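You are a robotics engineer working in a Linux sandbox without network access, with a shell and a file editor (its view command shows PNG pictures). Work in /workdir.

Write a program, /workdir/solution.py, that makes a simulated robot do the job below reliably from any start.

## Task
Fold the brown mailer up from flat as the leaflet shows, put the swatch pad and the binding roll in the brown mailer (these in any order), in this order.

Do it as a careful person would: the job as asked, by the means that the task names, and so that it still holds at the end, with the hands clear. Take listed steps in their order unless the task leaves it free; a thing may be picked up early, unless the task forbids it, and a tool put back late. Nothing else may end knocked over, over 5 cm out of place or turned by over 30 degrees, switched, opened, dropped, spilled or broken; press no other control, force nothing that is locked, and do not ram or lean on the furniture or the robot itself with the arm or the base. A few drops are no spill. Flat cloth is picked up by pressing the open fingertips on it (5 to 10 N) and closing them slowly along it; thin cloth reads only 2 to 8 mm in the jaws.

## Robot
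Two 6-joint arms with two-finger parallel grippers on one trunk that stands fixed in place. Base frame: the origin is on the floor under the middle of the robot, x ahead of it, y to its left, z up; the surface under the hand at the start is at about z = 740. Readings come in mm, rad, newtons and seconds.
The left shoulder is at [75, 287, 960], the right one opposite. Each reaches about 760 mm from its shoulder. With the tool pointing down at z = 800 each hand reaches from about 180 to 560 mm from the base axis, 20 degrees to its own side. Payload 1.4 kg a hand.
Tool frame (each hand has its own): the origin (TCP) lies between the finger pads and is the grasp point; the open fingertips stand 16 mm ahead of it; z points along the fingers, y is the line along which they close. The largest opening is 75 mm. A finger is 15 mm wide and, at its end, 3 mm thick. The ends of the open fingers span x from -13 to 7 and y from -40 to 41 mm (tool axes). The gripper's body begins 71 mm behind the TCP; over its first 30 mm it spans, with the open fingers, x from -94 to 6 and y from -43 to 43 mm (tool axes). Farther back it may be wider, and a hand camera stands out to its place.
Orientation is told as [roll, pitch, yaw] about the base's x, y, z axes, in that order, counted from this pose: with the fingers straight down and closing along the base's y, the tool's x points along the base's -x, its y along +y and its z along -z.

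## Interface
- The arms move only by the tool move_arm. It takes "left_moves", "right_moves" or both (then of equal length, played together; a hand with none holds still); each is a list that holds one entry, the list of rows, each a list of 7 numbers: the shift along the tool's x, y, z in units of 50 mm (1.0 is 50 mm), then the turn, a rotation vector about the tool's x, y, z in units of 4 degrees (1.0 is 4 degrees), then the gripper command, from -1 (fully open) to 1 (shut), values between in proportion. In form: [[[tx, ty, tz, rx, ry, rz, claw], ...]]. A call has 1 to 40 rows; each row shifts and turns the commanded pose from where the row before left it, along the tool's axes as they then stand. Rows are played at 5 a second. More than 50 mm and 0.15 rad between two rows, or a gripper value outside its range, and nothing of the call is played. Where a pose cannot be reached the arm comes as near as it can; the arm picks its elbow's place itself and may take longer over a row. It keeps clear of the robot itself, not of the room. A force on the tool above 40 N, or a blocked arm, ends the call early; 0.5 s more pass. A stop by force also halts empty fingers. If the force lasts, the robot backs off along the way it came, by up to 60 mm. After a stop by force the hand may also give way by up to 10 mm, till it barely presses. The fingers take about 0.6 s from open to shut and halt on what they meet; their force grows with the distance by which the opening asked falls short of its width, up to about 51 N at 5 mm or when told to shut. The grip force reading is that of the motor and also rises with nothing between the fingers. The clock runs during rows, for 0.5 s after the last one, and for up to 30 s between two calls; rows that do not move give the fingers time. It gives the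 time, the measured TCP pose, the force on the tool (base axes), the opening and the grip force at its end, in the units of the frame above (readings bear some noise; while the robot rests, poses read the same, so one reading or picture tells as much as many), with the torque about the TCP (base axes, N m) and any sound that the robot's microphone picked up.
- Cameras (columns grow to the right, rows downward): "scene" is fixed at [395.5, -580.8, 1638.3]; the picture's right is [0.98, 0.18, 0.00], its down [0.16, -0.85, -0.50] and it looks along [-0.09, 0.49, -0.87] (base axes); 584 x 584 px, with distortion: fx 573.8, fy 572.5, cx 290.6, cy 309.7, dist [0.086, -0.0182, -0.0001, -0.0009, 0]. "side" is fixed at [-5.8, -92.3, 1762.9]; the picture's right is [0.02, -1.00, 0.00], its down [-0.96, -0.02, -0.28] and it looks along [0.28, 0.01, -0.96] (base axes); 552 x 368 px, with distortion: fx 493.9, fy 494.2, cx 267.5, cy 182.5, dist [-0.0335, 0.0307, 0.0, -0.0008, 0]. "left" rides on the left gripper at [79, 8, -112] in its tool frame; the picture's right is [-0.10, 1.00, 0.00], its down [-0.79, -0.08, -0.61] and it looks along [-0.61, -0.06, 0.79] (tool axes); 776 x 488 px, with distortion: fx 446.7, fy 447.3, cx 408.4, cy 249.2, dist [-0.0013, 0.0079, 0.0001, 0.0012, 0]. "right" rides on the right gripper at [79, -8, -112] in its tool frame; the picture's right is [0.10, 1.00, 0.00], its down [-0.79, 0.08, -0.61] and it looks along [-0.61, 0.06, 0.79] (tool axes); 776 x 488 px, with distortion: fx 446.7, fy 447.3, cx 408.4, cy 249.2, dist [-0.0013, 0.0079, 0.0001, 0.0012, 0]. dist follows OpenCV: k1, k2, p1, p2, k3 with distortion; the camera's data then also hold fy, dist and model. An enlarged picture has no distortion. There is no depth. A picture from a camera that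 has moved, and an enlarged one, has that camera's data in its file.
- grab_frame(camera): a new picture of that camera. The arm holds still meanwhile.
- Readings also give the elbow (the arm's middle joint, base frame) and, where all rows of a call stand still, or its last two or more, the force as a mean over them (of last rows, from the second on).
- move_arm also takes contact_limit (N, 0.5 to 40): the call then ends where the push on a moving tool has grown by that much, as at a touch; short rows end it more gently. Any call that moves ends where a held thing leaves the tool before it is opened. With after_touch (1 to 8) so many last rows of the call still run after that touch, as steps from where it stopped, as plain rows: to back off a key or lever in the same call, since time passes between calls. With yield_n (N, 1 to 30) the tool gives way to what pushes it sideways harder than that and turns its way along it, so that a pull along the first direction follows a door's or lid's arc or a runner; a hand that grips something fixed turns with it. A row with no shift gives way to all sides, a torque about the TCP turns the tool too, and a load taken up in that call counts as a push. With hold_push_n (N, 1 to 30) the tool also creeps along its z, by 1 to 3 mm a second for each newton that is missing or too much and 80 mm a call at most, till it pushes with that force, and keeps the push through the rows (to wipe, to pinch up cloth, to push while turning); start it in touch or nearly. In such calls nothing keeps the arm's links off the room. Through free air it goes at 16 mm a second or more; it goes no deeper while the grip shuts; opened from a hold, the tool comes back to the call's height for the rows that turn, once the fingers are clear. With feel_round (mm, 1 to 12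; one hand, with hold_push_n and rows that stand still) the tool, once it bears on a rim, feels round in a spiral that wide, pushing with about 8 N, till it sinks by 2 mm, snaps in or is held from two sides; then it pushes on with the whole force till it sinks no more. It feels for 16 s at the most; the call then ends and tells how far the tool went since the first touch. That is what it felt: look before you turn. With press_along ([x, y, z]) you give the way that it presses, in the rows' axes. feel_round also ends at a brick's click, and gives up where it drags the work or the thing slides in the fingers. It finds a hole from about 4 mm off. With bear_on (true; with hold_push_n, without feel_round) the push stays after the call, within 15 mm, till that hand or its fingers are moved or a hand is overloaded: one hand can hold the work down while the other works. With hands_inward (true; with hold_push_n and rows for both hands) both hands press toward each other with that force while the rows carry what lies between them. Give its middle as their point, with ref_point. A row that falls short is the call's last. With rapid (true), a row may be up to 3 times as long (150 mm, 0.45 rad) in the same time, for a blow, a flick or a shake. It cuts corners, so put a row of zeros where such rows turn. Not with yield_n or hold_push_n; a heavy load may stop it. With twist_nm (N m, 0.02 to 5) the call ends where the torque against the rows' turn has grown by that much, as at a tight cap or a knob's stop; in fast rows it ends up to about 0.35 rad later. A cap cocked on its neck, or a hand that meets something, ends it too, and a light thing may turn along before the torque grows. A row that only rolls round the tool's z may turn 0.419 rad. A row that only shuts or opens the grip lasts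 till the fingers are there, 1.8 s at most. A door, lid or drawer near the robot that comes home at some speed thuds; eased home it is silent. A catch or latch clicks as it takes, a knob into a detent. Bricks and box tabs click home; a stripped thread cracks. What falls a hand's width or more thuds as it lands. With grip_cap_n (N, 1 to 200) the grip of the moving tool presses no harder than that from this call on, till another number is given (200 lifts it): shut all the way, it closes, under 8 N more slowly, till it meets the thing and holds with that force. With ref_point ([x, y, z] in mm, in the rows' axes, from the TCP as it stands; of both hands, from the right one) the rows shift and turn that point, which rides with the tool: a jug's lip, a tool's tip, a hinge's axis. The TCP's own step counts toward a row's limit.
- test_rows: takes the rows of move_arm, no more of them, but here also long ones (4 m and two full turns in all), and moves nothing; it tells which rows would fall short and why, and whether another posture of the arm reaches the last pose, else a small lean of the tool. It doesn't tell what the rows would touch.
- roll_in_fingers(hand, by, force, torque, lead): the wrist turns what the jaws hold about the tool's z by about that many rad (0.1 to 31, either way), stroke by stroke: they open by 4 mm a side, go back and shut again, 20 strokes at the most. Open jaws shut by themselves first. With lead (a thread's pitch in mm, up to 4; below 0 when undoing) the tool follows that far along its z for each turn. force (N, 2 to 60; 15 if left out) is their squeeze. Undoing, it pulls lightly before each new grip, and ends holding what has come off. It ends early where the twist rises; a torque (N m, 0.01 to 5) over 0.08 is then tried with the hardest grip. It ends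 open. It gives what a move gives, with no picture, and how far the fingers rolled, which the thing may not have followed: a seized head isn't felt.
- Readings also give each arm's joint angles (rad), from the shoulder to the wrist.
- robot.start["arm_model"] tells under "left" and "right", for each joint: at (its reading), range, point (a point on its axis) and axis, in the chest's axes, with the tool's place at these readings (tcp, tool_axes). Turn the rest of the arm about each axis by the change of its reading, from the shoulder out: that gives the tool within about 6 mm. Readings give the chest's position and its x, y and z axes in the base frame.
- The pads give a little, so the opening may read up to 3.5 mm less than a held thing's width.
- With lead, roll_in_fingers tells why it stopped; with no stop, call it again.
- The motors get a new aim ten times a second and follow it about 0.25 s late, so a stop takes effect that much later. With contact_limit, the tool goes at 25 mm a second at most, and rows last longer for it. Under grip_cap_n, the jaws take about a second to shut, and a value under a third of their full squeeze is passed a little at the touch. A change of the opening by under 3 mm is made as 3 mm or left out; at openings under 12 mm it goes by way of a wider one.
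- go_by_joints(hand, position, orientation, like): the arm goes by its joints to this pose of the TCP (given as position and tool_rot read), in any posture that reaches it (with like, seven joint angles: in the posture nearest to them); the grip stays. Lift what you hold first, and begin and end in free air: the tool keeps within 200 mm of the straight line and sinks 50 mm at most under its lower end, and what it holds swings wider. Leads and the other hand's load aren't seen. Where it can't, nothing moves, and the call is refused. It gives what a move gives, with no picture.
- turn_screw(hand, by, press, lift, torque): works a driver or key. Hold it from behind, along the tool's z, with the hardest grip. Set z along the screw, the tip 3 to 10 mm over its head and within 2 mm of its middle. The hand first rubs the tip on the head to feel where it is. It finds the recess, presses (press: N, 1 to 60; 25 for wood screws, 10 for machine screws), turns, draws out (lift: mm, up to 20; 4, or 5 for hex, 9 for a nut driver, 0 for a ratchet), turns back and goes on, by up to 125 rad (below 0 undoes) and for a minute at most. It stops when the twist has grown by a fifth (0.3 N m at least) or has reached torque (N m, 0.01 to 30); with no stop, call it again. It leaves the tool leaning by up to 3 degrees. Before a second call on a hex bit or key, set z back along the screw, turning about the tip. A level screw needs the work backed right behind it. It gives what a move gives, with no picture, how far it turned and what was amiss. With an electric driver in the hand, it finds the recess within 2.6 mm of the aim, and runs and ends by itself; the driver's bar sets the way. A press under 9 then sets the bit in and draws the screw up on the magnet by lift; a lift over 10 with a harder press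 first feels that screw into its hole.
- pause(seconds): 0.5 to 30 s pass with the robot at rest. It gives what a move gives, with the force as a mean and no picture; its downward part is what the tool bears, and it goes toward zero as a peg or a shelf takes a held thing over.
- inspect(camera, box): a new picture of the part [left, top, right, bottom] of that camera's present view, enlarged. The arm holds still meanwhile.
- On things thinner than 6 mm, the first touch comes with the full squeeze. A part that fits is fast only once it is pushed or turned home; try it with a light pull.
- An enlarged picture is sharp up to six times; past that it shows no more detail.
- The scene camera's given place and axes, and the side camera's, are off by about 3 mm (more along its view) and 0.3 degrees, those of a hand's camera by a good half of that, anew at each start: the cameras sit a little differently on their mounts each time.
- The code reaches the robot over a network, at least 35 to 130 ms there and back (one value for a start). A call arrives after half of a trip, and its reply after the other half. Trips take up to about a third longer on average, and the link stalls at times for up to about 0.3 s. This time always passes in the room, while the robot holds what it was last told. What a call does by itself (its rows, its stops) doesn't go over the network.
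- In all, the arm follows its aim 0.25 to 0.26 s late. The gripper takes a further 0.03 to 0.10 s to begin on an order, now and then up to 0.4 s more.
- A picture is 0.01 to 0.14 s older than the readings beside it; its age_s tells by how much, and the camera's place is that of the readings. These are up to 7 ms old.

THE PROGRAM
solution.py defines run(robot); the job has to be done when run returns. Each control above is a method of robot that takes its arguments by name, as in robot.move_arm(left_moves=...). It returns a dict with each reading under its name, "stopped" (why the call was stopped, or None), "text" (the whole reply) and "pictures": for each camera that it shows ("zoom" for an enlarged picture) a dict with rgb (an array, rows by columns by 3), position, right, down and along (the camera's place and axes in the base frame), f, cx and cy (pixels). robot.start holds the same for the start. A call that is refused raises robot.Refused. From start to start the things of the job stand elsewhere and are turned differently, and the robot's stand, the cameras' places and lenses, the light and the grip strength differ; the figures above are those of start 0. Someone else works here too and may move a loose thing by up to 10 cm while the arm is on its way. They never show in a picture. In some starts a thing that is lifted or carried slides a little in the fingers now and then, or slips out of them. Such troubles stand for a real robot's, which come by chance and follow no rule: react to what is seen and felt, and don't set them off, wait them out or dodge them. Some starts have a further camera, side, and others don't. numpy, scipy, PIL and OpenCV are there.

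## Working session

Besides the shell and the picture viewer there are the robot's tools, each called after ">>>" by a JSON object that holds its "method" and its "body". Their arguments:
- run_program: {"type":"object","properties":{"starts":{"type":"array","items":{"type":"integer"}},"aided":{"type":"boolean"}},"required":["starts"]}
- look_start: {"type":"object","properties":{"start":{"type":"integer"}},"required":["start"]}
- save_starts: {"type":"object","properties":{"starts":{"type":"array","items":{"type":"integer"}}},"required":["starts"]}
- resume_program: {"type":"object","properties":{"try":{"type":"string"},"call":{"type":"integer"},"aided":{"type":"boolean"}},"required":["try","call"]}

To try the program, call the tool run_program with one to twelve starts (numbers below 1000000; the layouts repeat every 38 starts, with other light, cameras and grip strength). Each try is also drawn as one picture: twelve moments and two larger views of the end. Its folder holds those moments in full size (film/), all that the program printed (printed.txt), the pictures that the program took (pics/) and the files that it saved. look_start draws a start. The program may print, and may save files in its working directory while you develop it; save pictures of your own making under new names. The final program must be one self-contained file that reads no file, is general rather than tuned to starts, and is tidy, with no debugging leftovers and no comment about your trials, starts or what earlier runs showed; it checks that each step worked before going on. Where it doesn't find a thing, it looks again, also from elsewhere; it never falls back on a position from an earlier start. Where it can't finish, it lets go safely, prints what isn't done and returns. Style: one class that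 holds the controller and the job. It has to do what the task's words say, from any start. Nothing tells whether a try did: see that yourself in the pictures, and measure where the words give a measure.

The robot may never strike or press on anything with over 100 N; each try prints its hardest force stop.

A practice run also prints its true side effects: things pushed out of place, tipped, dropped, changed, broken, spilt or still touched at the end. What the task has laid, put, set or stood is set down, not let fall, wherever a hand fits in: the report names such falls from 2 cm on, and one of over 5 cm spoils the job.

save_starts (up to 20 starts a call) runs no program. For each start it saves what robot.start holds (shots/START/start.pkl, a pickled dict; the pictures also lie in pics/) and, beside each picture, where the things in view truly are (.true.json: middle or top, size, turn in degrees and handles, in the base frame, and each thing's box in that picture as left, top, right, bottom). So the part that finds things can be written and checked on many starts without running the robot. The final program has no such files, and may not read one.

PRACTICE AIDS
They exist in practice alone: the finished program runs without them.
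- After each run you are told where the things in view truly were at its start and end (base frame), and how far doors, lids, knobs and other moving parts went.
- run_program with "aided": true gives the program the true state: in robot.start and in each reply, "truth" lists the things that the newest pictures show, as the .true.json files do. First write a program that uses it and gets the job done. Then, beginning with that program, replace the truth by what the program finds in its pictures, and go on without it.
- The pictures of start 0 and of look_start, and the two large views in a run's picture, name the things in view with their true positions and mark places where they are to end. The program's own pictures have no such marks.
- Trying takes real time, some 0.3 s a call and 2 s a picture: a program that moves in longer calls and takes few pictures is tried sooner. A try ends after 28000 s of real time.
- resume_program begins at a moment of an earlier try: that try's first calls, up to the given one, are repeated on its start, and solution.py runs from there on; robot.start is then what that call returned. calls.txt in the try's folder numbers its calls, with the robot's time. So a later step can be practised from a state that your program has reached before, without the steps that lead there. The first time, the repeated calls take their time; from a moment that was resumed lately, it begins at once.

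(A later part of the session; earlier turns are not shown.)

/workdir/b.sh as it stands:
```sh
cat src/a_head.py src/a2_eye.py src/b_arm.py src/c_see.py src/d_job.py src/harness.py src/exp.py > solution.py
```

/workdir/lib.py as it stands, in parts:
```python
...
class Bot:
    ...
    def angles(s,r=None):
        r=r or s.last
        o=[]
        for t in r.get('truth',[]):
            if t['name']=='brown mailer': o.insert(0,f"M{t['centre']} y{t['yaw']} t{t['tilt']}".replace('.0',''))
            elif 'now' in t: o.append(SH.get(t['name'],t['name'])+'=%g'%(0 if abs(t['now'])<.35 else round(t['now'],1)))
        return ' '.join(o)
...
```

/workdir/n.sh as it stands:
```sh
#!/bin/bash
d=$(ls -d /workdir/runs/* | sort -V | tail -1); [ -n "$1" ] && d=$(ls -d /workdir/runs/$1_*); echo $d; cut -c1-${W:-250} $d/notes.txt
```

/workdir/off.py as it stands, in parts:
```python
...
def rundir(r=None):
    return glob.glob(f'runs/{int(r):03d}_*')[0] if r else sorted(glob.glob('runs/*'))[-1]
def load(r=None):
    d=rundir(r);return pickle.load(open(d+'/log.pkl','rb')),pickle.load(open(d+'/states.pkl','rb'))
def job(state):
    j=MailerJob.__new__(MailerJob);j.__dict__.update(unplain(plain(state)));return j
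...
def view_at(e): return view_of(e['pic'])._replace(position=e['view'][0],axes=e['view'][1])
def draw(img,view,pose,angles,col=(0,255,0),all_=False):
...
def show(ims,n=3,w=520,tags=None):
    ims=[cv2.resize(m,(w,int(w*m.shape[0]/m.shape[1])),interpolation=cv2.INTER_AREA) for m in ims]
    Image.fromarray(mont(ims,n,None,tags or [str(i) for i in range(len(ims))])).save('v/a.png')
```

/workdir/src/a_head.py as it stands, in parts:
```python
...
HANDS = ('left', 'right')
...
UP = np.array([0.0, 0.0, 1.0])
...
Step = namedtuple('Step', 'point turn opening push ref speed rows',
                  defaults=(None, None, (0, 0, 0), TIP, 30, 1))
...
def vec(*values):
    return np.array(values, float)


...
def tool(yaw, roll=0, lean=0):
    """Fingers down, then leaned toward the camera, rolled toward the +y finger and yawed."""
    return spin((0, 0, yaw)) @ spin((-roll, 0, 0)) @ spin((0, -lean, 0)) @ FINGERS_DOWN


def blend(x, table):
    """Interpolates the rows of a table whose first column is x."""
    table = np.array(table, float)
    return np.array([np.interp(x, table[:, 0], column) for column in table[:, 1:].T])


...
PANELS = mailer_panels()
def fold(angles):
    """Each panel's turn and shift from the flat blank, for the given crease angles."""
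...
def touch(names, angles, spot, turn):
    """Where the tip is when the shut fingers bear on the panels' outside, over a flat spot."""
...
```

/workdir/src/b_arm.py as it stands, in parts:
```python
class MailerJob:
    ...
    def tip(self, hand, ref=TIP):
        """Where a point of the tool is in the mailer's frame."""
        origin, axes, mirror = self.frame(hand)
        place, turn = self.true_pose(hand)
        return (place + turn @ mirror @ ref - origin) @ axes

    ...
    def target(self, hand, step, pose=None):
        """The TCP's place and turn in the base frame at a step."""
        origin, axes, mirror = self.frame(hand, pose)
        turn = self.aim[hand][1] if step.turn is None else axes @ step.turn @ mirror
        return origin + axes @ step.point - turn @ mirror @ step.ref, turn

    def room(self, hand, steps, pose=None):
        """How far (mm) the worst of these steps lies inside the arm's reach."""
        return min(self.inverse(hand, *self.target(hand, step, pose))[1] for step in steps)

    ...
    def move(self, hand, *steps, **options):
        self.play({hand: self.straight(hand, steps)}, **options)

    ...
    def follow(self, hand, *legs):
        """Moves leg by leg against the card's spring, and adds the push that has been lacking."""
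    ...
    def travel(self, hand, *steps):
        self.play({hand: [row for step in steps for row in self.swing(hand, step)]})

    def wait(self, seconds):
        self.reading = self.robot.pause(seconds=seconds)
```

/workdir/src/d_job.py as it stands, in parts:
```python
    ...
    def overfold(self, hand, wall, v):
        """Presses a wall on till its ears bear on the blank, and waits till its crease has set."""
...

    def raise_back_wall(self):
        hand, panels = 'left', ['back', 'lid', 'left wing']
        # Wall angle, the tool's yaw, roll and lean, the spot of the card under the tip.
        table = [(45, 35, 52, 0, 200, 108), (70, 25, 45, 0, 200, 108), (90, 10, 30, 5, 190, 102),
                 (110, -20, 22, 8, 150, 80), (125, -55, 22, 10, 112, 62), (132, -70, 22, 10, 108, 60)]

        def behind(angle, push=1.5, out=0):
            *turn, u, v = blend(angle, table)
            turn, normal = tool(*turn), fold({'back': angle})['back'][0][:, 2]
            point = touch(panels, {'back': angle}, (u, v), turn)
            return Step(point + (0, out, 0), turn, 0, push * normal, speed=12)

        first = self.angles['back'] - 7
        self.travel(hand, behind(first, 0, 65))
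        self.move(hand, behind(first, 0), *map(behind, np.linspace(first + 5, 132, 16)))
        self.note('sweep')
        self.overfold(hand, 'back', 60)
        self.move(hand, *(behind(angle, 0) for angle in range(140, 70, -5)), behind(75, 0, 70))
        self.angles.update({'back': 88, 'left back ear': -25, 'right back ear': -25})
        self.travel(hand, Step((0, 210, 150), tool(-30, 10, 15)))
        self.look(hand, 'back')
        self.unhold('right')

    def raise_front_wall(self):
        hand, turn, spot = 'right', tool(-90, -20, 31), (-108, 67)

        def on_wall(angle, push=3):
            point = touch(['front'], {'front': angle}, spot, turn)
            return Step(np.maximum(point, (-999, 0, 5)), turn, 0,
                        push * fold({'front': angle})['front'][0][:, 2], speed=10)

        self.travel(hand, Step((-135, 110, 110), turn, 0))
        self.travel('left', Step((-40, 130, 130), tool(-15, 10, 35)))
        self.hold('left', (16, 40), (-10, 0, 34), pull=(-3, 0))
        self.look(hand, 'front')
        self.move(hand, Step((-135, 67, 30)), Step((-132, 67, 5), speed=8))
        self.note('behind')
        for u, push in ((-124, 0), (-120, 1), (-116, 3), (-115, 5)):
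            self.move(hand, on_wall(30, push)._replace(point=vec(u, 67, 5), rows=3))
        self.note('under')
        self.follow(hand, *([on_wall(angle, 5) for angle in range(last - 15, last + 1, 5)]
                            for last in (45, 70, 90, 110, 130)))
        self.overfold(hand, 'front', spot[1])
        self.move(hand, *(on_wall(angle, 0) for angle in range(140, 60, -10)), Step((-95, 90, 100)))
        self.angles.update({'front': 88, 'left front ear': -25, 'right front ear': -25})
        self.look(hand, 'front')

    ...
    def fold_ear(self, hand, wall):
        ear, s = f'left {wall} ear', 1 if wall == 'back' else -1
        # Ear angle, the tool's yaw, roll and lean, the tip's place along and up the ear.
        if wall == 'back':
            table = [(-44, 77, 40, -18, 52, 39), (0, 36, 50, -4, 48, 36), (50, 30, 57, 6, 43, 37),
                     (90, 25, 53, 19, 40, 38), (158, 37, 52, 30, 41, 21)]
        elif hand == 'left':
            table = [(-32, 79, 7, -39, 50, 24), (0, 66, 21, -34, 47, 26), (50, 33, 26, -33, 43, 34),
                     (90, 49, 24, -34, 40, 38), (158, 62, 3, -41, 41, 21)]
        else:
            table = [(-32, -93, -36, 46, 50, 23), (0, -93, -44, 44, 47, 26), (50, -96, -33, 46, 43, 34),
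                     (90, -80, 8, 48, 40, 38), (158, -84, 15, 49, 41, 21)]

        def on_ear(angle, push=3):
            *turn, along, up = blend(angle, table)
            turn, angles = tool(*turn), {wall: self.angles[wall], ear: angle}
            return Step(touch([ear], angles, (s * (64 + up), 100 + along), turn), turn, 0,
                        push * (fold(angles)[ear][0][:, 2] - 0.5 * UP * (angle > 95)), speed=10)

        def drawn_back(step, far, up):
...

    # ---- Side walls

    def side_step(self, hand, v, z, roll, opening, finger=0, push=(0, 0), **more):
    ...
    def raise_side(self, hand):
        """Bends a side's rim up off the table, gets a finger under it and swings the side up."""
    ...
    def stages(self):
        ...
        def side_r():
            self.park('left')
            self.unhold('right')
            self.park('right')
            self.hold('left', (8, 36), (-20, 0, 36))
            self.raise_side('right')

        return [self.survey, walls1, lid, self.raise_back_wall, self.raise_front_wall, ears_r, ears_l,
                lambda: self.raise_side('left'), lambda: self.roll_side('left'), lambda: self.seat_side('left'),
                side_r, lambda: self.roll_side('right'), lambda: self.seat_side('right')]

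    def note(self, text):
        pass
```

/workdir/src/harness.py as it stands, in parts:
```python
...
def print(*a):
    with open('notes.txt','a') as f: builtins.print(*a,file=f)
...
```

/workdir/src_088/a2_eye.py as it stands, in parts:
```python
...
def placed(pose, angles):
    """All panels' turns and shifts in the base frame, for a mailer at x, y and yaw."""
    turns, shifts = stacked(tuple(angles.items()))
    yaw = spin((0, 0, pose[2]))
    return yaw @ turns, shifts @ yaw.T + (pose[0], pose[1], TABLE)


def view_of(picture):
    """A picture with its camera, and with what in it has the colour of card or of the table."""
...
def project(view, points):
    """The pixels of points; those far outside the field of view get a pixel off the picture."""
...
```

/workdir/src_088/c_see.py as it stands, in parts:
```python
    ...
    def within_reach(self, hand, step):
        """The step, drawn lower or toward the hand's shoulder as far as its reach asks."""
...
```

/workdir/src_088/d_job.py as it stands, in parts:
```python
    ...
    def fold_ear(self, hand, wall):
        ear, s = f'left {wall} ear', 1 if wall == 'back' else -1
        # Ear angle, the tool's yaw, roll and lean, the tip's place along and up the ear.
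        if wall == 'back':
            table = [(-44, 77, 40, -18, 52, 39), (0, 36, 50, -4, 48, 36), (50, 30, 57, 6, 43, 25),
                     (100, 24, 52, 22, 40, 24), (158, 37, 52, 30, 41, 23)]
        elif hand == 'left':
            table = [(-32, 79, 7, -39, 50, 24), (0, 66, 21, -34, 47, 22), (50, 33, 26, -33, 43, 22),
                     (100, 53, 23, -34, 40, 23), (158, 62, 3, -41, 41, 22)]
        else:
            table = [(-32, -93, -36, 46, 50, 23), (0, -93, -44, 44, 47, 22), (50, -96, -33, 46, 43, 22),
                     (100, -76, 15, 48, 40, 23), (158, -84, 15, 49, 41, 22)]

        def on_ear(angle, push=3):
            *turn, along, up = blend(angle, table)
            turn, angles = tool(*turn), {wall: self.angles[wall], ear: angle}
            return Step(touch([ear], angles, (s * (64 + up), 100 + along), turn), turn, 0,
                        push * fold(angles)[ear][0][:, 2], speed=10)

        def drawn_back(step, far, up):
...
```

>>> {"method": "resume_program", "body": {"try": "088_start4", "call": 82, "aided": true}}

```text
start 4: the program ran to its end; ended at 464 s after 150 calls; force stops 0; side effects: mailer is still touched; picture: runs/092_start4/film.png
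truly, at the start (base frame, mm): brown mailer middle [436.0, 159.0, 741.0], turned -85.0 degrees; swatch pad middle [369.0, -126.0, 752.0], turned 169.0 degrees; brown mailer inside top [440.0, 160.0, 743.0], turned -85.0 degrees; binding roll middle [261.0, -79.0, 756.0], turned 38.0 degrees; tray middle [389.0, -335.0, 767.0], turned -90.0 degrees; brown mailer left inner wall middle [418.0, 355.0, 741.0], turned to 0.0 degrees (shut 90.0, open 0.0); brown mailer left front ear middle [333.0, 278.0, 741.0], turned to -0.0 degrees (shut 90.0, open 0.0); green tag middle [555.0, -520.0, 780.0], turned -90.0 degrees; brown mailer left wall top middle [421.0, 323.0, 741.0], turned to 0.0 degrees (shut 90.0, open 0.0); cloth middle [380.0, -679.0, 741.0], its own corners [[245.0, -492.0, 741.0], [246.0, -852.0, 742.0], [506.0, -861.0, 741.0], [505.0, -501.0, 741.0]], 100% lying open; brown mailer left outer wall middle [424.0, 291.0, 741.0], turned to 0.0 degrees (shut 90.0, open 0.0); red tag middle [615.0, -520.0, 780.0], turned -90.0 degrees; brown mailer left back ear middle [515.0, 296.0, 741.0], turned to 0.0 degrees (shut 90.0, open 0.0); brown mailer front wall middle [344.0, 150.0, 741.0], turned to 0.0 degrees (shut 90.0, open 0.0)
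truly, at the end (base frame, mm): brown mailer middle [438.0, 163.0, 741.0], turned -81.0 degrees; swatch pad middle [369.0, -126.0, 752.0], turned 169.0 degrees; brown mailer inside top [442.0, 164.0, 743.0], turned -81.0 degrees; binding roll middle [261.0, -79.0, 756.0], turned 38.0 degrees; brown mailer right back ear middle [489.0, 69.0, 770.0], turned to 88.1 degrees (shut 90.0, open 0.0); brown mailer right front ear middle [415.0, 59.0, 772.0], turned to 90.9 degrees (shut 90.0, open 0.0); brown mailer back wall middle [502.0, 173.0, 771.0], turned to 88.5 degrees (shut 90.0, open 0.0); brown mailer front wall middle [372.0, 153.0, 770.0], turned to 84.3 degrees (shut 90.0, open 0.0); brown mailer left inner wall middle [421.0, 276.0, 805.0], turned to 70.9 degrees (shut 90.0, open 0.0); brown mailer right outer wall middle [458.0, 32.0, 742.0], turned to 0.7 degrees (shut 90.0, open 0.0); brown mailer left wall top middle [417.0, 302.0, 790.0], turned to 34.9 degrees (shut 90.0, open 0.0); brown mailer left lid wing middle [497.0, 287.0, 863.0], turned to 1.0 degrees (shut 90.0, open 0.0); brown mailer left front ear middle [386.0, 253.0, 772.0], turned to 96.0 degrees (shut 90.0, open 0.0); brown mailer right wall top middle [463.0, 0.0, 742.0], turned to -0.1 degrees (shut 90.0, open 0.0); brown mailer left outer wall middle [420.0, 283.0, 764.0], turned to 50.7 degrees (shut 90.0, open 0.0); brown mailer lid middle [514.0, 174.0, 861.0], turned to -9.0 degrees (shut 90.0, open 0.0)
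truly, parts that move: brown mailer left inner wall turns from 90 (shut) to 0 (open) degrees: 0 at the start, 0 to 123 on the way, 70.9 at the end; brown mailer left front ear turns from 90 (shut) to 0 (open) degrees: -0 at the start, -12.7 to 160.2 on the way, 96 at the end; brown mailer left wall top turns from 90 (shut) to 0 (open) degrees: 0 at the start, 0 to 62.1 on the way, 34.9 at the end; brown mailer left outer wall turns from 90 (shut) to 0 (open) degrees: 0 at the start, 0 to 90.5 on the way, 50.7 at the end; brown mailer left back ear turns from 90 (shut) to 0 (open) degrees: 0 at the start, -74 to 150.6 on the way, 89.6 at the end; brown mailer front wall turns from 90 (shut) to 0 (open) degrees: 0 at the start, 0 to 140.9 on the way, 84.3 at the end; brown mailer right inner wall turns from 90 (shut) to 0 (open) degrees: 0 at the start, 0 to 0 on the way, -0 at the end; brown mailer right front ear turns from 90 (shut) to 0 (open) degrees: -0 at the start, -12.7 to 152.4 on the way, 90.9 at the end
```

```bash
cd /workdir && W=150 ./n.sh 092 | grep -E 'front=|back=|Lt=|CLICK|EXC|stage|held|look' | sed -E 's/ e\([^)]*\)//; s/ g[0-9/]+//; s/leg \[[^]]*\] \[[^]]*\]/leg/' | tail -n +9 | cut -c1-100
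```

```text
[197] over136 r48 f6 short0.0: r(-33,66,38) F(-3,0,3) front=130 M[2.2 0.1 0.9] 
[198] over142 r49 f8 short1.4: r(-31,66,35) F(-9,3,12) front=134 M[2.2 0.  1. ] 
[199] over146 r48 f10 short2.5: r(-29,67,34) F(-9,2,17) Lfe=-2 front=136 Rfe=-2 M[2.2 0.  1. ] 
[202] over150 r48 f13 short2.8: r(-27,67,31) F(-10,4,20) Lfe=-8 front=139 Rfe=-8 M[ 2.3 -0.   1. ] 
[219] held: r(-26,67,31) F(-8,3,18) front=141 M[2.5 0.1 1.1] 
[222] look2: r(-95,88,100) F(2,-1,0) Lfe=-1 front=84 Rfe=-1 M[2.5 0.1 1.1] 
== stage 5 at 222.1
[228] look3: r(52,171,139) F(4,-1,-1)   
[234] leg: r(81,141,42) F(-4,2,4) Rbe=-2 back=89  
[235] leg: r(54,146,33) F(2,1,-1) Rbe=24 back=90  
[241] leg: r(32,78,27) F(-2,2,2) Rbe=126 back=86  
[256] held: r(42,65,23) F(-2,0,0)   
[262] look4: r(-20,163,112) F(1,0,-1)   
[266] look5: r(-116,161,101) F(2,-1,0) Rbe=88  
[275] leg: r(-39,122,40) F(-3,2,1) front=89 Rfe=55  
[276] leg: r(-32,108,43) F(-2,2,0) front=87 Rfe=83  
[277] leg: r(-33,95,36) F(-4,2,1) front=80 Rfe=103  
[278] leg: r(-38,78,30) F(-2,1,0) front=77 Rfe=128  
[294] held: r(-48,65,24) F(0,1,0)   
[299] look6: r(-43,172,125) F(-1,0,-1) Rfe=91  
== stage 6 at 299.1
[308] look7: r(-16,45,91) F(1,-1,0)   
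[315] look8: l(54,171,141) F(0,0,1)   
[318] behind: l(105,130,48) F(-1,1,3) back=83  
[322] leg: l(55,147,33) F(2,0,0) Lbe=28 back=90  
[328] leg: l(36,69,23) F(0,1,1) Lbe=141 back=89  
[343] held: l(42,64,21) F(0,0,1)   
[348] look9: l(-20,166,113) F(1,0,0)   
[350] look10: l(-107,156,111) F(-1,-1,0) Lbe=90  
[378] held: l(-47,66,24) F(1,1,-1)   
[383] look11: l(-17,163,134) F(2,1,-1) Lfe=96  
== stage 7 at 382.6
[385] look12: l(-15,188,101) F(2,1,0)   
[391] lift: l(-18,181,51) F(-1,9,4) Li=27 Lt=15  
[396] look13: l(-16,211,57) F(-2,-1,0) Li=11 Lt=2  
[399] under: l(-17,187,32) F(1,2,-1) Li=13 Lt=4  
[402] 190,42: l(-14,163,65) F(-1,2,0) Li=23 Lt=12 Lo=12  
[403] 166,62: l(-14,145,81) F(0,3,0) Li=25 Lt=15 Lo=25  
[405] 133,79: l(-14,109,102) F(2,3,0) Li=18 Lt=10 Lo=59  
[406] 102,88: l(-15,74,112) F(0,2,0) Li=16 Lt=8 Lo=85  
[415] look14: l(-15,205,120) F(0,0,-2) Li=13 Lt=4 Lo=47  
== stage 8 at 415.0
[422] 101,89: l(-15,103,90) F(1,1,0) Li=17 Lt=8 Lo=90  
[424] 86,85: l(-15,91,85) F(2,3,2) Li=28 Lt=22  
[425] 76,77: l(-15,83,78) F(-1,2,3) Lt=42  
[426] 76,77: l(-15,97,75) F(1,-2,2) Lt=46  
[428] 72,71: l(-15,93,65) F(0,-1,3) Lt=53 Lo=89  
[429] 68,59: l(-16,86,56) F(0,1,7) Li=40 Lfe=101 Lt=55 Lo=90  
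[430] 69,43: l(-15,88,42) F(-2,0,3) Li=89 Lfe=93 Lt=39  
[431] 73,30: l(-15,89,37) F(-3,2,16) Li=100 Lt=37  
[433] 85,23: l(-16,95,33) F(-2,2,25) Li=111 Lfe=89 Lt=39 front=79  
== stage 9 at 433.1
[436] pinch: l(-13,98,36) F(0,4,9) Li=118 Lt=50 front=81  
[439] slack: l(-13,99,35) F(1,-1,1) Li=110 Lt=47 front=82  
[443] pinch: l(-12,100,22) F(0,1,0) Li=123 Lt=57  
[445] slide26: l(-9,102,23) F(-1,-1,26) Li=120 Lt=59  
[447] slide19: l(-8,102,22) F(-2,-1,27) Li=119 Lt=61  
[455] let go: l(-12,102,14) F(2,-2,-2) Li=114 Lt=54  
[460] on: l(-15,99,67) F(1,0,10) Li=82 Lt=38 Lo=47  
[462] press22: l(-9,92,69) F(0,-1,22) Lfe=101 Lo=53 front=85  
[464] look15: l(-16,130,134) F(2,0,0) Li=71 Lfe=96 Lt=35 Lo=51  
== stage 10 at 464.1
```

```bash
cd /workdir && python3 - <<'E'
s=open('src/d_job.py').read()
s=s.replace("""(0, 66, 21, -34, 47, 26), (50, 33, 26, -33, 43, 34),
                     (90, 49, 24, -34, 40, 38), (158, 62, 3, -41, 41, 21)]""","""(0, 66, 21, -34, 47, 22), (50, 33, 26, -33, 43, 22),
                     (100, 53, 23, -34, 40, 23), (158, 62, 3, -41, 41, 22)]""")
s=s.replace("""(0, -93, -44, 44, 47, 26), (50, -96, -33, 46, 43, 34),
                     (90, -80, 8, 48, 40, 38), (158, -84, 15, 49, 41, 21)]""","""(0, -93, -44, 44, 47, 22), (50, -96, -33, 46, 43, 22),
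                     (100, -76, 15, 48, 40, 23), (158, -84, 15, 49, 41, 22)]""")
s=s.replace("push * (fold(angles)[ear][0][:, 2] - 0.5 * UP * (angle > 95)), speed=10)","push * fold(angles)[ear][0][:, 2], speed=10)")
a=s.index("    def raise_back_wall(");b=s.index("        first = self.angles['back'] - 7")
s=s[:a]+'''    def raise_back_wall(self):
        hand, behind = 'left', behind_back_wall
'''+s[b:]
a=s.index("    def raise_front_wall(");b=s.index("        self.travel(hand, Step((-135, 110, 110), turn, 0))")
s=s[:a]+'''    def raise_front_wall(self):
        hand, on_wall = 'right', behind_front_wall
        turn = on_wall(0).turn
'''+s[b:]
s=s.replace("self.overfold(hand, 'front', spot[1])","self.overfold(hand, 'front', 67)")
s=s.replace('''    # ---- Side walls
''','''    def square_walls(self):
        """Pushes front and back wall upright again, so that the ears sink below the side's top."""
        hand = 'left'
        start = behind_front_wall(62, 0)
        self.travel(hand, start._replace(point=start.point + (0, 25, 70)))
        self.move(hand, start)
        self.follow(hand, [behind_front_wall(80, 0), behind_front_wall(96)], [behind_front_wall(96)])
        self.wait(3)
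        self.move(hand, behind_front_wall(75, 0), start._replace(point=start.point + (10, 25, 70)))
        self.note('front')
        self.travel(hand, Step((0, 210, 150), tool(-30, 10, 15)), behind_back_wall(68, 0, 65))
        self.move(hand, *(behind_back_wall(angle, 0) for angle in range(68, 90, 7)),
                  behind_back_wall(96), behind_back_wall(99))
        self.note('push')
        self.wait(3)
        self.move(hand, *(behind_back_wall(angle, 0) for angle in (89, 82, 75)),
                  behind_back_wall(75, 0, 70))
        self.note('back')

    # ---- Side walls
''')
s=s.replace("lambda: self.raise_side('left'), lambda","lambda: (self.square_walls(), self.raise_side('left')), lambda")
open('src/d_job.py','w').write(s)
s=open('src/a_head.py').read()
s=s.rstrip()+'''


def behind_back_wall(angle, push=1.5, out=0):
    """The step at which the left hand's shut fingers bear on back wall and lid at this angle."""
    # Wall angle, the tool's yaw, roll and lean, the spot of the card under the tip.
    *turn, u, v = blend(angle, [
        (45, 35, 52, 0, 200, 108), (70, 25, 45, 0, 200, 108), (90, 10, 30, 5, 190, 102),
        (110, -20, 22, 8, 150, 80), (125, -55, 22, 10, 112, 62), (132, -70, 22, 10, 108, 60)])
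    turn, normal = tool(*turn), fold({'back': angle})['back'][0][:, 2]
    point = touch(['back', 'lid', 'left wing'], {'back': angle}, (u, v), turn)
    return Step(point + (0, out, 0), turn, 0, push * normal, speed=12)


def behind_front_wall(angle, push=3):
    """The step at which the shut fingers bear on the front wall at this angle."""
    turn, normal = tool(-90, -20, 31), fold({'front': angle})['front'][0][:, 2]
    point = touch(['front'], {'front': angle}, (-108, 67), turn)
    return Step(np.maximum(point, (-999, 0, 5)), turn, 0, push * normal, speed=10)


'''
open('src/a_head.py','w').write(s)
E
sh b.sh; python3 smoke.py 92 7; python3 dry.py "[(400,160,10),(380,240,10),(415,60,15),(380,100,10)]"
```

```text
ok 96 s, 2270 chars
resume 092_start4 [['180', '382.6'], ['181', '382.7']]
(400, 160, 10) 489 raise_back_wall<raise_back_wall l card 11 [151,153,121]F; raise_side<raise_side l card 3 [73,175,116]F
(380, 240, 10) 489 raise_back_wall<raise_back_wall l card 10 [148,153,121]F; raise_side<raise_side l card 9 [76,180,118]F
(415, 60, 15) 489 raise_back_wall<raise_back_wall l card 12 [153,153,121]F; raise_side<raise_side l card -3 [69,169,113]F
(380, 100, 10) 489 raise_back_wall<raise_back_wall l card 12 [152,153,122]F; raise_side<raise_side l card -1 [70,171,116]F
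```

```bash
cd /workdir && python3 - <<'E'
s=open('src/d_job.py').read()
s=s.replace("""                  behind_back_wall(75, 0, 70))
        self.note('back')
""","""                  behind_back_wall(75, 0, 70))
        self.note('back')
        self.travel(hand, Step((0, 210, 150), tool(-30, 10, 15)))
""")
open('src/d_job.py','w').write(s)
E
sh b.sh; python3 dry.py "[(415,60,15)]"
```

```text
(415, 60, 15) 491 raise_back_wall<raise_back_wall l card 12 [153,153,121]F
```

>>> {"method": "resume_program", "body": {"try": "092_start4", "call": 181, "aided": true}}

```text
start 4: the program ran to its end; ended at 490 s after 58 calls; force stops 0; side effects: mailer is still touched; picture: runs/093_start4/film.png
truly, at the start (base frame, mm): brown mailer middle [436.0, 159.0, 741.0], turned -85.0 degrees; swatch pad middle [369.0, -126.0, 752.0], turned 169.0 degrees; brown mailer inside top [440.0, 160.0, 743.0], turned -85.0 degrees; binding roll middle [261.0, -79.0, 756.0], turned 38.0 degrees; tray middle [389.0, -335.0, 767.0], turned -90.0 degrees; brown mailer left inner wall middle [418.0, 355.0, 741.0], turned to 0.0 degrees (shut 90.0, open 0.0); brown mailer left front ear middle [333.0, 278.0, 741.0], turned to -0.0 degrees (shut 90.0, open 0.0); green tag middle [555.0, -520.0, 780.0], turned -90.0 degrees; brown mailer left wall top middle [421.0, 323.0, 741.0], turned to 0.0 degrees (shut 90.0, open 0.0); cloth middle [380.0, -679.0, 741.0], its own corners [[245.0, -492.0, 741.0], [246.0, -852.0, 742.0], [506.0, -861.0, 741.0], [505.0, -501.0, 741.0]], 100% lying open; brown mailer left outer wall middle [424.0, 291.0, 741.0], turned to 0.0 degrees (shut 90.0, open 0.0); red tag middle [615.0, -520.0, 780.0], turned -90.0 degrees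; brown mailer left back ear middle [515.0, 296.0, 741.0], turned to 0.0 degrees (shut 90.0, open 0.0); brown mailer front wall middle [344.0, 150.0, 741.0], turned to 0.0 degrees (shut 90.0, open 0.0)
truly, at the end (base frame, mm): brown mailer middle [441.0, 160.0, 741.0], turned -82.0 degrees; swatch pad middle [369.0, -126.0, 752.0], turned 169.0 degrees; brown mailer inside top [445.0, 161.0, 743.0], turned -82.0 degrees; brown mailer right back ear middle [492.0, 66.0, 770.0], turned to 88.0 degrees (shut 90.0, open 0.0); brown mailer right front ear middle [420.0, 56.0, 770.0], turned to 90.8 degrees (shut 90.0, open 0.0); brown mailer back wall middle [505.0, 170.0, 771.0], turned to 88.1 degrees (shut 90.0, open 0.0); brown mailer front wall middle [377.0, 151.0, 770.0], turned to 87.9 degrees (shut 90.0, open 0.0); brown mailer right outer wall middle [460.0, 29.0, 742.0], turned to 0.7 degrees (shut 90.0, open 0.0); brown mailer left wall top middle [426.0, 259.0, 800.0], turned to 88.4 degrees (shut 90.0, open 0.0); brown mailer left lid wing middle [491.0, 282.0, 864.0], turned to 5.6 degrees (shut 90.0, open 0.0); brown mailer left front ear middle [390.0, 254.0, 770.0], turned to 89.5 degrees (shut 90.0, open 0.0); brown mailer left outer wall middle [426.0, 262.0, 771.0], turned to 89.5 degrees (shut 90.0, open 0.0); brown mailer right wall top middle [465.0, -3.0, 742.0], turned to -0.1 degrees (shut 90.0, open 0.0); brown mailer left inner wall middle [427.0, 255.0, 771.0], turned to 90.9 degrees (shut 90.0, open 0.0); brown mailer lid middle [510.0, 170.0, 862.0], turned to -1.4 degrees (shut 90.0, open 0.0); brown mailer left back ear middle [462.0, 264.0, 770.0], turned to 89.5 degrees (shut 90.0, open 0.0)
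truly, parts that move: brown mailer left inner wall turns from 90 (shut) to 0 (open) degrees: 0 at the start, -14 to 110.5 on the way, 90.9 at the end; brown mailer left front ear turns from 90 (shut) to 0 (open) degrees: -0 at the start, -12.7 to 160.2 on the way, 89.5 at the end; brown mailer left wall top turns from 90 (shut) to 0 (open) degrees: 0 at the start, -5.8 to 97.6 on the way, 88.4 at the end; brown mailer left outer wall turns from 90 (shut) to 0 (open) degrees: 0 at the start, 0 to 91.7 on the way, 89.5 at the end; brown mailer left back ear turns from 90 (shut) to 0 (open) degrees: 0 at the start, -42.3 to 150.6 on the way, 89.5 at the end; brown mailer front wall turns from 90 (shut) to 0 (open) degrees: 0 at the start, 0 to 140.9 on the way, 87.9 at the end; brown mailer right front ear turns from 90 (shut) to 0 (open) degrees: -0 at the start, -12.7 to 152.4 on the way, 90.8 at the end; brown mailer left lid wing turns from 90 (shut) to 0 (open) degrees: 1.4 at the start, 1.1 to 8.5 on the way, 5.6 at the end
```

```bash
cd /workdir && cat > f.sh <<'E'
#!/bin/bash
# f.sh run_dir_glob [pattern]
cat runs/$1*/notes.txt | grep -E "${2:-.}" | sed -E 's/ e\([^)]*\)//; s/leg \[[^]]*\] \[[^]]*\]/leg/' | cut -c1-${W:-110}
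E
chmod +x f.sh; ./f.sh 093 'front=|back=|Lt=|CLICK|EXC|stage|push|back:|front:'
```

```text
== stage 7 at 383.9
[392] leg: l(-67,68,45) F(0,1,-1) g0/20 Lfe=96 Lbe=90 front=91 Rfe=91 Rbe=88 back=89 lid=-9  
[399] front: l(-84,93,107) F(0,-1,-1) g0/20 front=84  
[408] push: l(67,93,112) F(9,2,4) g0/20 Lw=8 lid=9  
[415] back: l(126,178,125) F(-3,-1,0) g0/19 back=92 Lw=2 lid=2  
[425] lift: l(-19,180,53) F(0,8,2) g75/0 Li=26 Lt=18  
[430] look1: l(-15,211,56) F(-2,-2,1) g75/0 Li=11 Lt=5  
[432] under: l(-16,187,33) F(1,1,-1) g75/0 Li=13 Lt=7  
[435] 190,42: l(-14,164,66) F(0,2,-1) g75/0 Li=21 Lt=14 Lo=12  
[438] 133,79: l(-13,110,101) F(1,3,1) g75/0 Li=16 Lt=11 Lo=58  
[440] 102,88: l(-12,92,102) F(4,10,-3) g75/0 Li=-14 Lt=-6 Lo=80  
[449] look2: l(-15,205,122) F(2,1,-2) g75/0 Li=-0 Lt=1 Lo=44  
== stage 8 at 448.6
[456] 101,89: l(-15,105,89) F(-1,2,-2) g13/0 Li=6 Lt=7 Lo=91 Lbe=93 back=81 Lw=6 M[ 2.5 -2.9 -0.3] 
[458] 86,85: l(-15,91,86) F(-2,3,2) g13/0 Li=16 Lfe=107 Lt=22 Lbe=100 M[ 2.5 -2.9 -0.2] 
[459] 76,77: l(-14,82,80) F(-2,2,2) g13/0 Lt=44 M[ 2.5 -2.9 -0.2] 
[460] 76,77: l(-15,98,76) F(-1,0,2) g52/0 Li=14 Lfe=96 Lt=52 Lbe=93 M[ 2.5 -2.9 -0.2] 
[461] 72,71: l(-15,93,65) F(-1,0,4) g52/2 Lt=58 M[ 2.5 -2.8 -0.2] 
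[462] 68,59: l(-15,88,56) F(0,0,4) g45/1 Li=17 Lt=78 back=82 M[ 2.4 -2.9 -0.2] 
[464] 69,43: l(-14,86,43) F(-1,0,4) g38/1 Li=37 Lt=85 Lbe=95 back=84 M[ 2.5 -2.9 -0.2] 
[466] 73,30: l(-13,88,35) F(0,0,3) g33/0 Li=49 Lfe=92 Lt=91 Lbe=92 M[ 2.6 -2.9 -0.3] 
[467] 85,23: l(-13,95,28) F(-1,-1,3) g23/1 Li=62 Lfe=90 Lt=97 Lo=89 Lbe=90 front=86 back=86 M[ 2.7 -2.9 -0.3] 
== stage 9 at 466.7
[469] pinch: l(-12,97,29) F(2,0,5) g9/30 Li=110 Lt=70 lid=-0 M[ 2.7 -3.  -0.2] 
[472] slide22: l(-7,99,31) F(-3,-1,27) g9/30 Li=109 Lt=72 M[ 2.7 -3.  -0.3] 
[474] slide17: l(-7,99,32) F(-2,0,27) g9/30 Li=107 Lt=73 M[ 2.6 -3.  -0.2] 
[477] slide13: l(-6,98,32) F(0,0,25) g9/31 Li=105 Lt=75 M[ 2.6 -3.  -0.2] 
[485] on: l(-16,100,66) F(0,0,2) g0/39 Li=102 Lt=77 M[ 3.3 -2.  -0.5] 
[487] press14: l(-13,99,68) F(-1,0,12) g0/39 Li=98 Lt=81 front=88 back=88 M[ 3.3 -2.1 -0.4] CLICKCLICK
[488] press22: l(-11,99,69) F(0,-1,22) g0/40 Li=91 Lt=88 M[ 3.3 -2.  -0.4] 
== stage 10 at 489.7
```

```bash
cd /workdir && python3 - <<'E'
s=open('src/d_job.py').read()
s=s.replace("""(50, 30, 57, 6, 43, 37),
                     (90, 25, 53, 19, 40, 38), (158, 37, 52, 30, 41, 21)]""","""(50, 30, 57, 6, 43, 25),
                     (100, 24, 52, 22, 40, 24), (158, 37, 52, 30, 41, 23)]""")
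a=s.index("        self.travel(hand, Step((0, 210, 150), tool(-30, 10, 15)), behind_back");b=s.index("    # ---- Side walls")
s=s[:a]+"\n"+s[b:]
s=s.replace("Pushes front and back wall upright again, so that the ears","Pushes the front wall upright again, so that its ears").replace("square_walls","square_front_wall")
open('src/d_job.py','w').write(s)
s=open('off.py').read()
s=s.replace("return glob.glob(f'runs/{int(r):03d}_*')[0] if r else","R=str(r).split('_')\n    return glob.glob(f'runs/{int(R[0]):03d}_'+('start'+R[1] if R[1:] else '*'))[0] if r else")
open('off.py','w').write(s)
E
cat > t50.py <<'E'
exec(open('off.py').read())
log,S=load('88_5')
ims=[];tags=[]
for i,e in enumerate(log):
    if i<22: continue
    an={**e['angles'],**e['tangles']}
    ims.append(draw(e['pic']['rgb'].copy(),view_at(e),e['tpose'],an));tags.append(f"{i} {e['cam'][0]} {' '.join(e.get('creases',''))}")
print(len(ims));show(ims[:30],5,330,tags[:30])
E
python3 t50.py
```

```text
28
```

View /workdir/v/a.png

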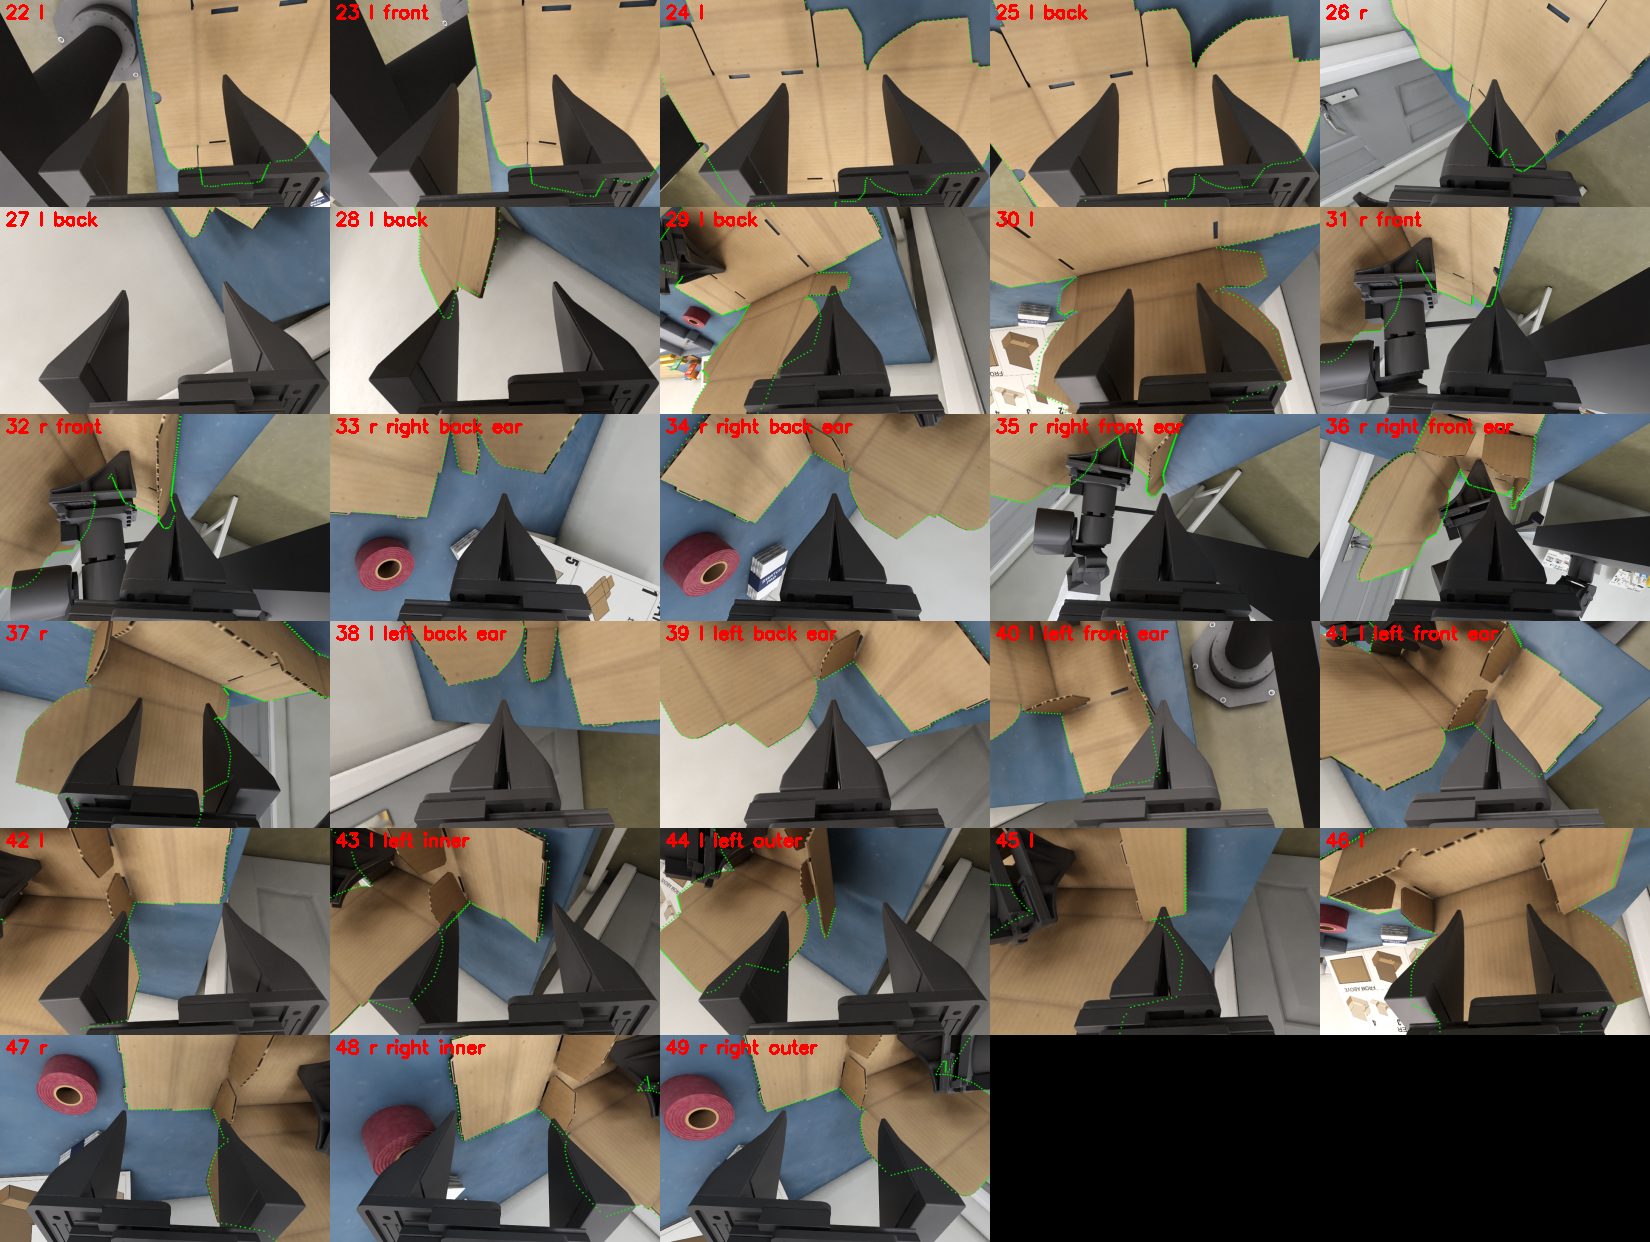

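```bash
cd /workdir && cat > t51.py <<'E'
exec(open('off.py').read())
log,S=load('88_5');j=job(S[5]);e=log[38];g=view_of(e['pic']);dark=(g.card+g.table<.5)&(e['pic']['rgb'].max(2)<125);dark[:190]=0;dark[:,560:]&=np.arange(488)[:,None]>400
def render(hand,step,an):
    p,R=j.target(hand,step);m=j.mount[hand];v=g._replace(position=p+R@m[0],axes=m[1]@R.T)
    im=np.zeros((488,776,3),np.uint8)+np.uint8([70,100,140]);T,Sh=placed(j.pose,an)
    P=[np.c_[pn.corners,np.full(len(pn.corners),1.4)]@t.T+s for pn,t,s in zip(PANELS.values(),T,Sh)]
    for k in np.argsort([-np.linalg.norm(q.mean(0)-v.position) for q in P]):
        c=.55+.45*abs(T[k][2,2]);q=project(v,P[k]).clip(-3000,3000).astype(np.int32);cv2.fillPoly(im,[q],(220*c,180*c,130*c));cv2.polylines(im,[q],True,(60,40,20))
    im[dark]=20;return im
A=[{'front':19,'back':15},{'back':92,'front':87,'left back ear':-30,'left front ear':-15},{'back':85,'front':84,'left back ear':90,'left front ear':90,'left outer':46,'left top':6,'left inner':10}]
C=[Step((-30,170,140),tool(-75,0,-5)),Step((-25,185,150),tool(-85,0,-10)),Step((-20,200,150),tool(-60,0,-5)),Step((-10,190,130),tool(-80,-8,-12))]
show([render('left',c,a) for a in A for c in C],4,300)
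for c in C: print([[round(j.room(h,[c],vec(*p))) for h in HANDS] for p in((380,60,10),(420,60,18),(380,250,10),(420,250,15),(400,160,10))])
E
python3 t51.py
```

```text
[[96, 68], [89, 44], [109, -41], [103, -71], [102, 2]]
[[84, 58], [75, 39], [108, -49], [100, -73], [95, -14]]
[[87, 55], [81, 19], [95, -42], [87, -76], [89, -14]]
[[114, 91], [101, 61], [132, -37], [142, -64], [134, 19]]
```

View /workdir/v/a.png

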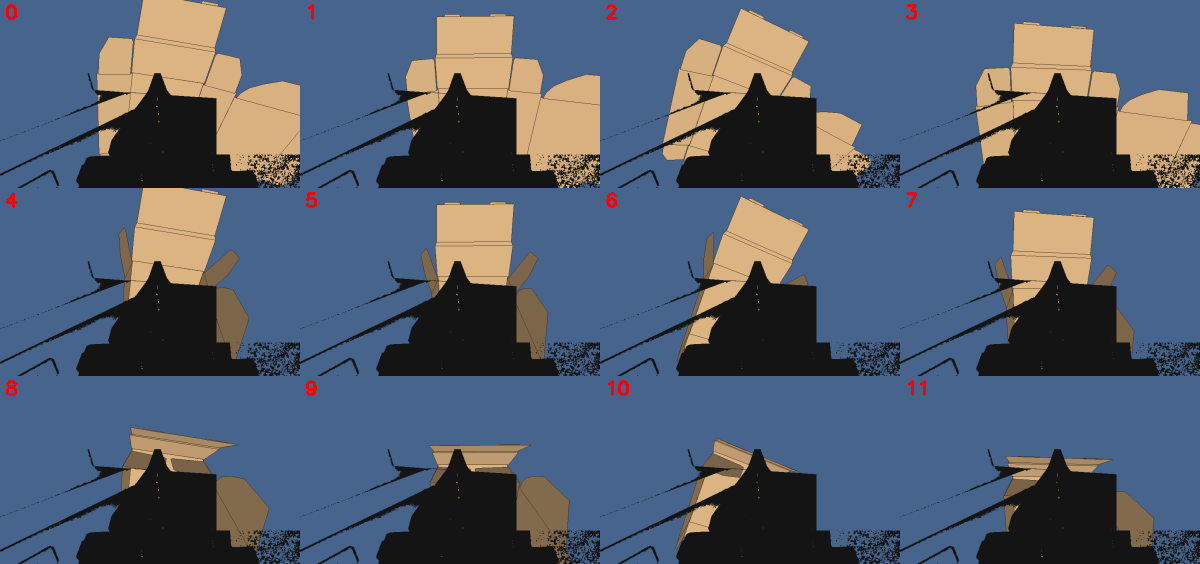

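```bash
cd /workdir && python3 - <<'E'
s=open('t51.py').read()
s=s.replace("def render(hand","dark=np.zeros((488,776),np.uint8);cv2.fillPoly(dark,[np.int32([(400,186),(418,186),(430,235),(520,350),(530,410),(625,430),(630,488),(170,488),(190,440),(280,420),(290,350),(388,235)])],1);dark=dark>0\ndef render(hand")
s=s[:s.index("C=[Step")]+'''C=[Step((-60,230,170),tool(-30,0,10)),Step((-70,220,140),tool(-20,5,5)),Step((-90,210,130),tool(-10,12,5)),Step((-90,230,120),tool(-25,10,8))]
ims=[render('left',c,a) for a in A[1:] for c in C];j.pose=vec(400,240,10)
B={k.replace('left','right'):v for k,v in A[2].items()};B.update({'right outer':0,'right top':0,'right inner':0})
show(ims+[render('right',j.within_reach('right',c),B) for c in C],4,300)
for c in C: print([[round(j.room(h,[c],vec(*p))) for h in HANDS] for p in((380,60,10),(420,60,18),(380,250,10),(420,250,15),(400,160,10))],j.within_reach('right',c).point)
'''
open('t51.py','w').write(s)
E
python3 t51.py
```

```text
[[115, 112], [117, 89], [104, 53], [107, 14], [112, 91]] [-60. 230. 170.]
[[126, 115], [129, 86], [108, 54], [110, 11], [118, 92]] [-70. 220. 140.]
[[139, 132], [146, 101], [106, 86], [112, 41], [123, 121]] [-90. 210. 130.]
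[[133, 139], [137, 108], [112, 96], [118, 50], [129, 130]] [-90. 230. 120.]
```

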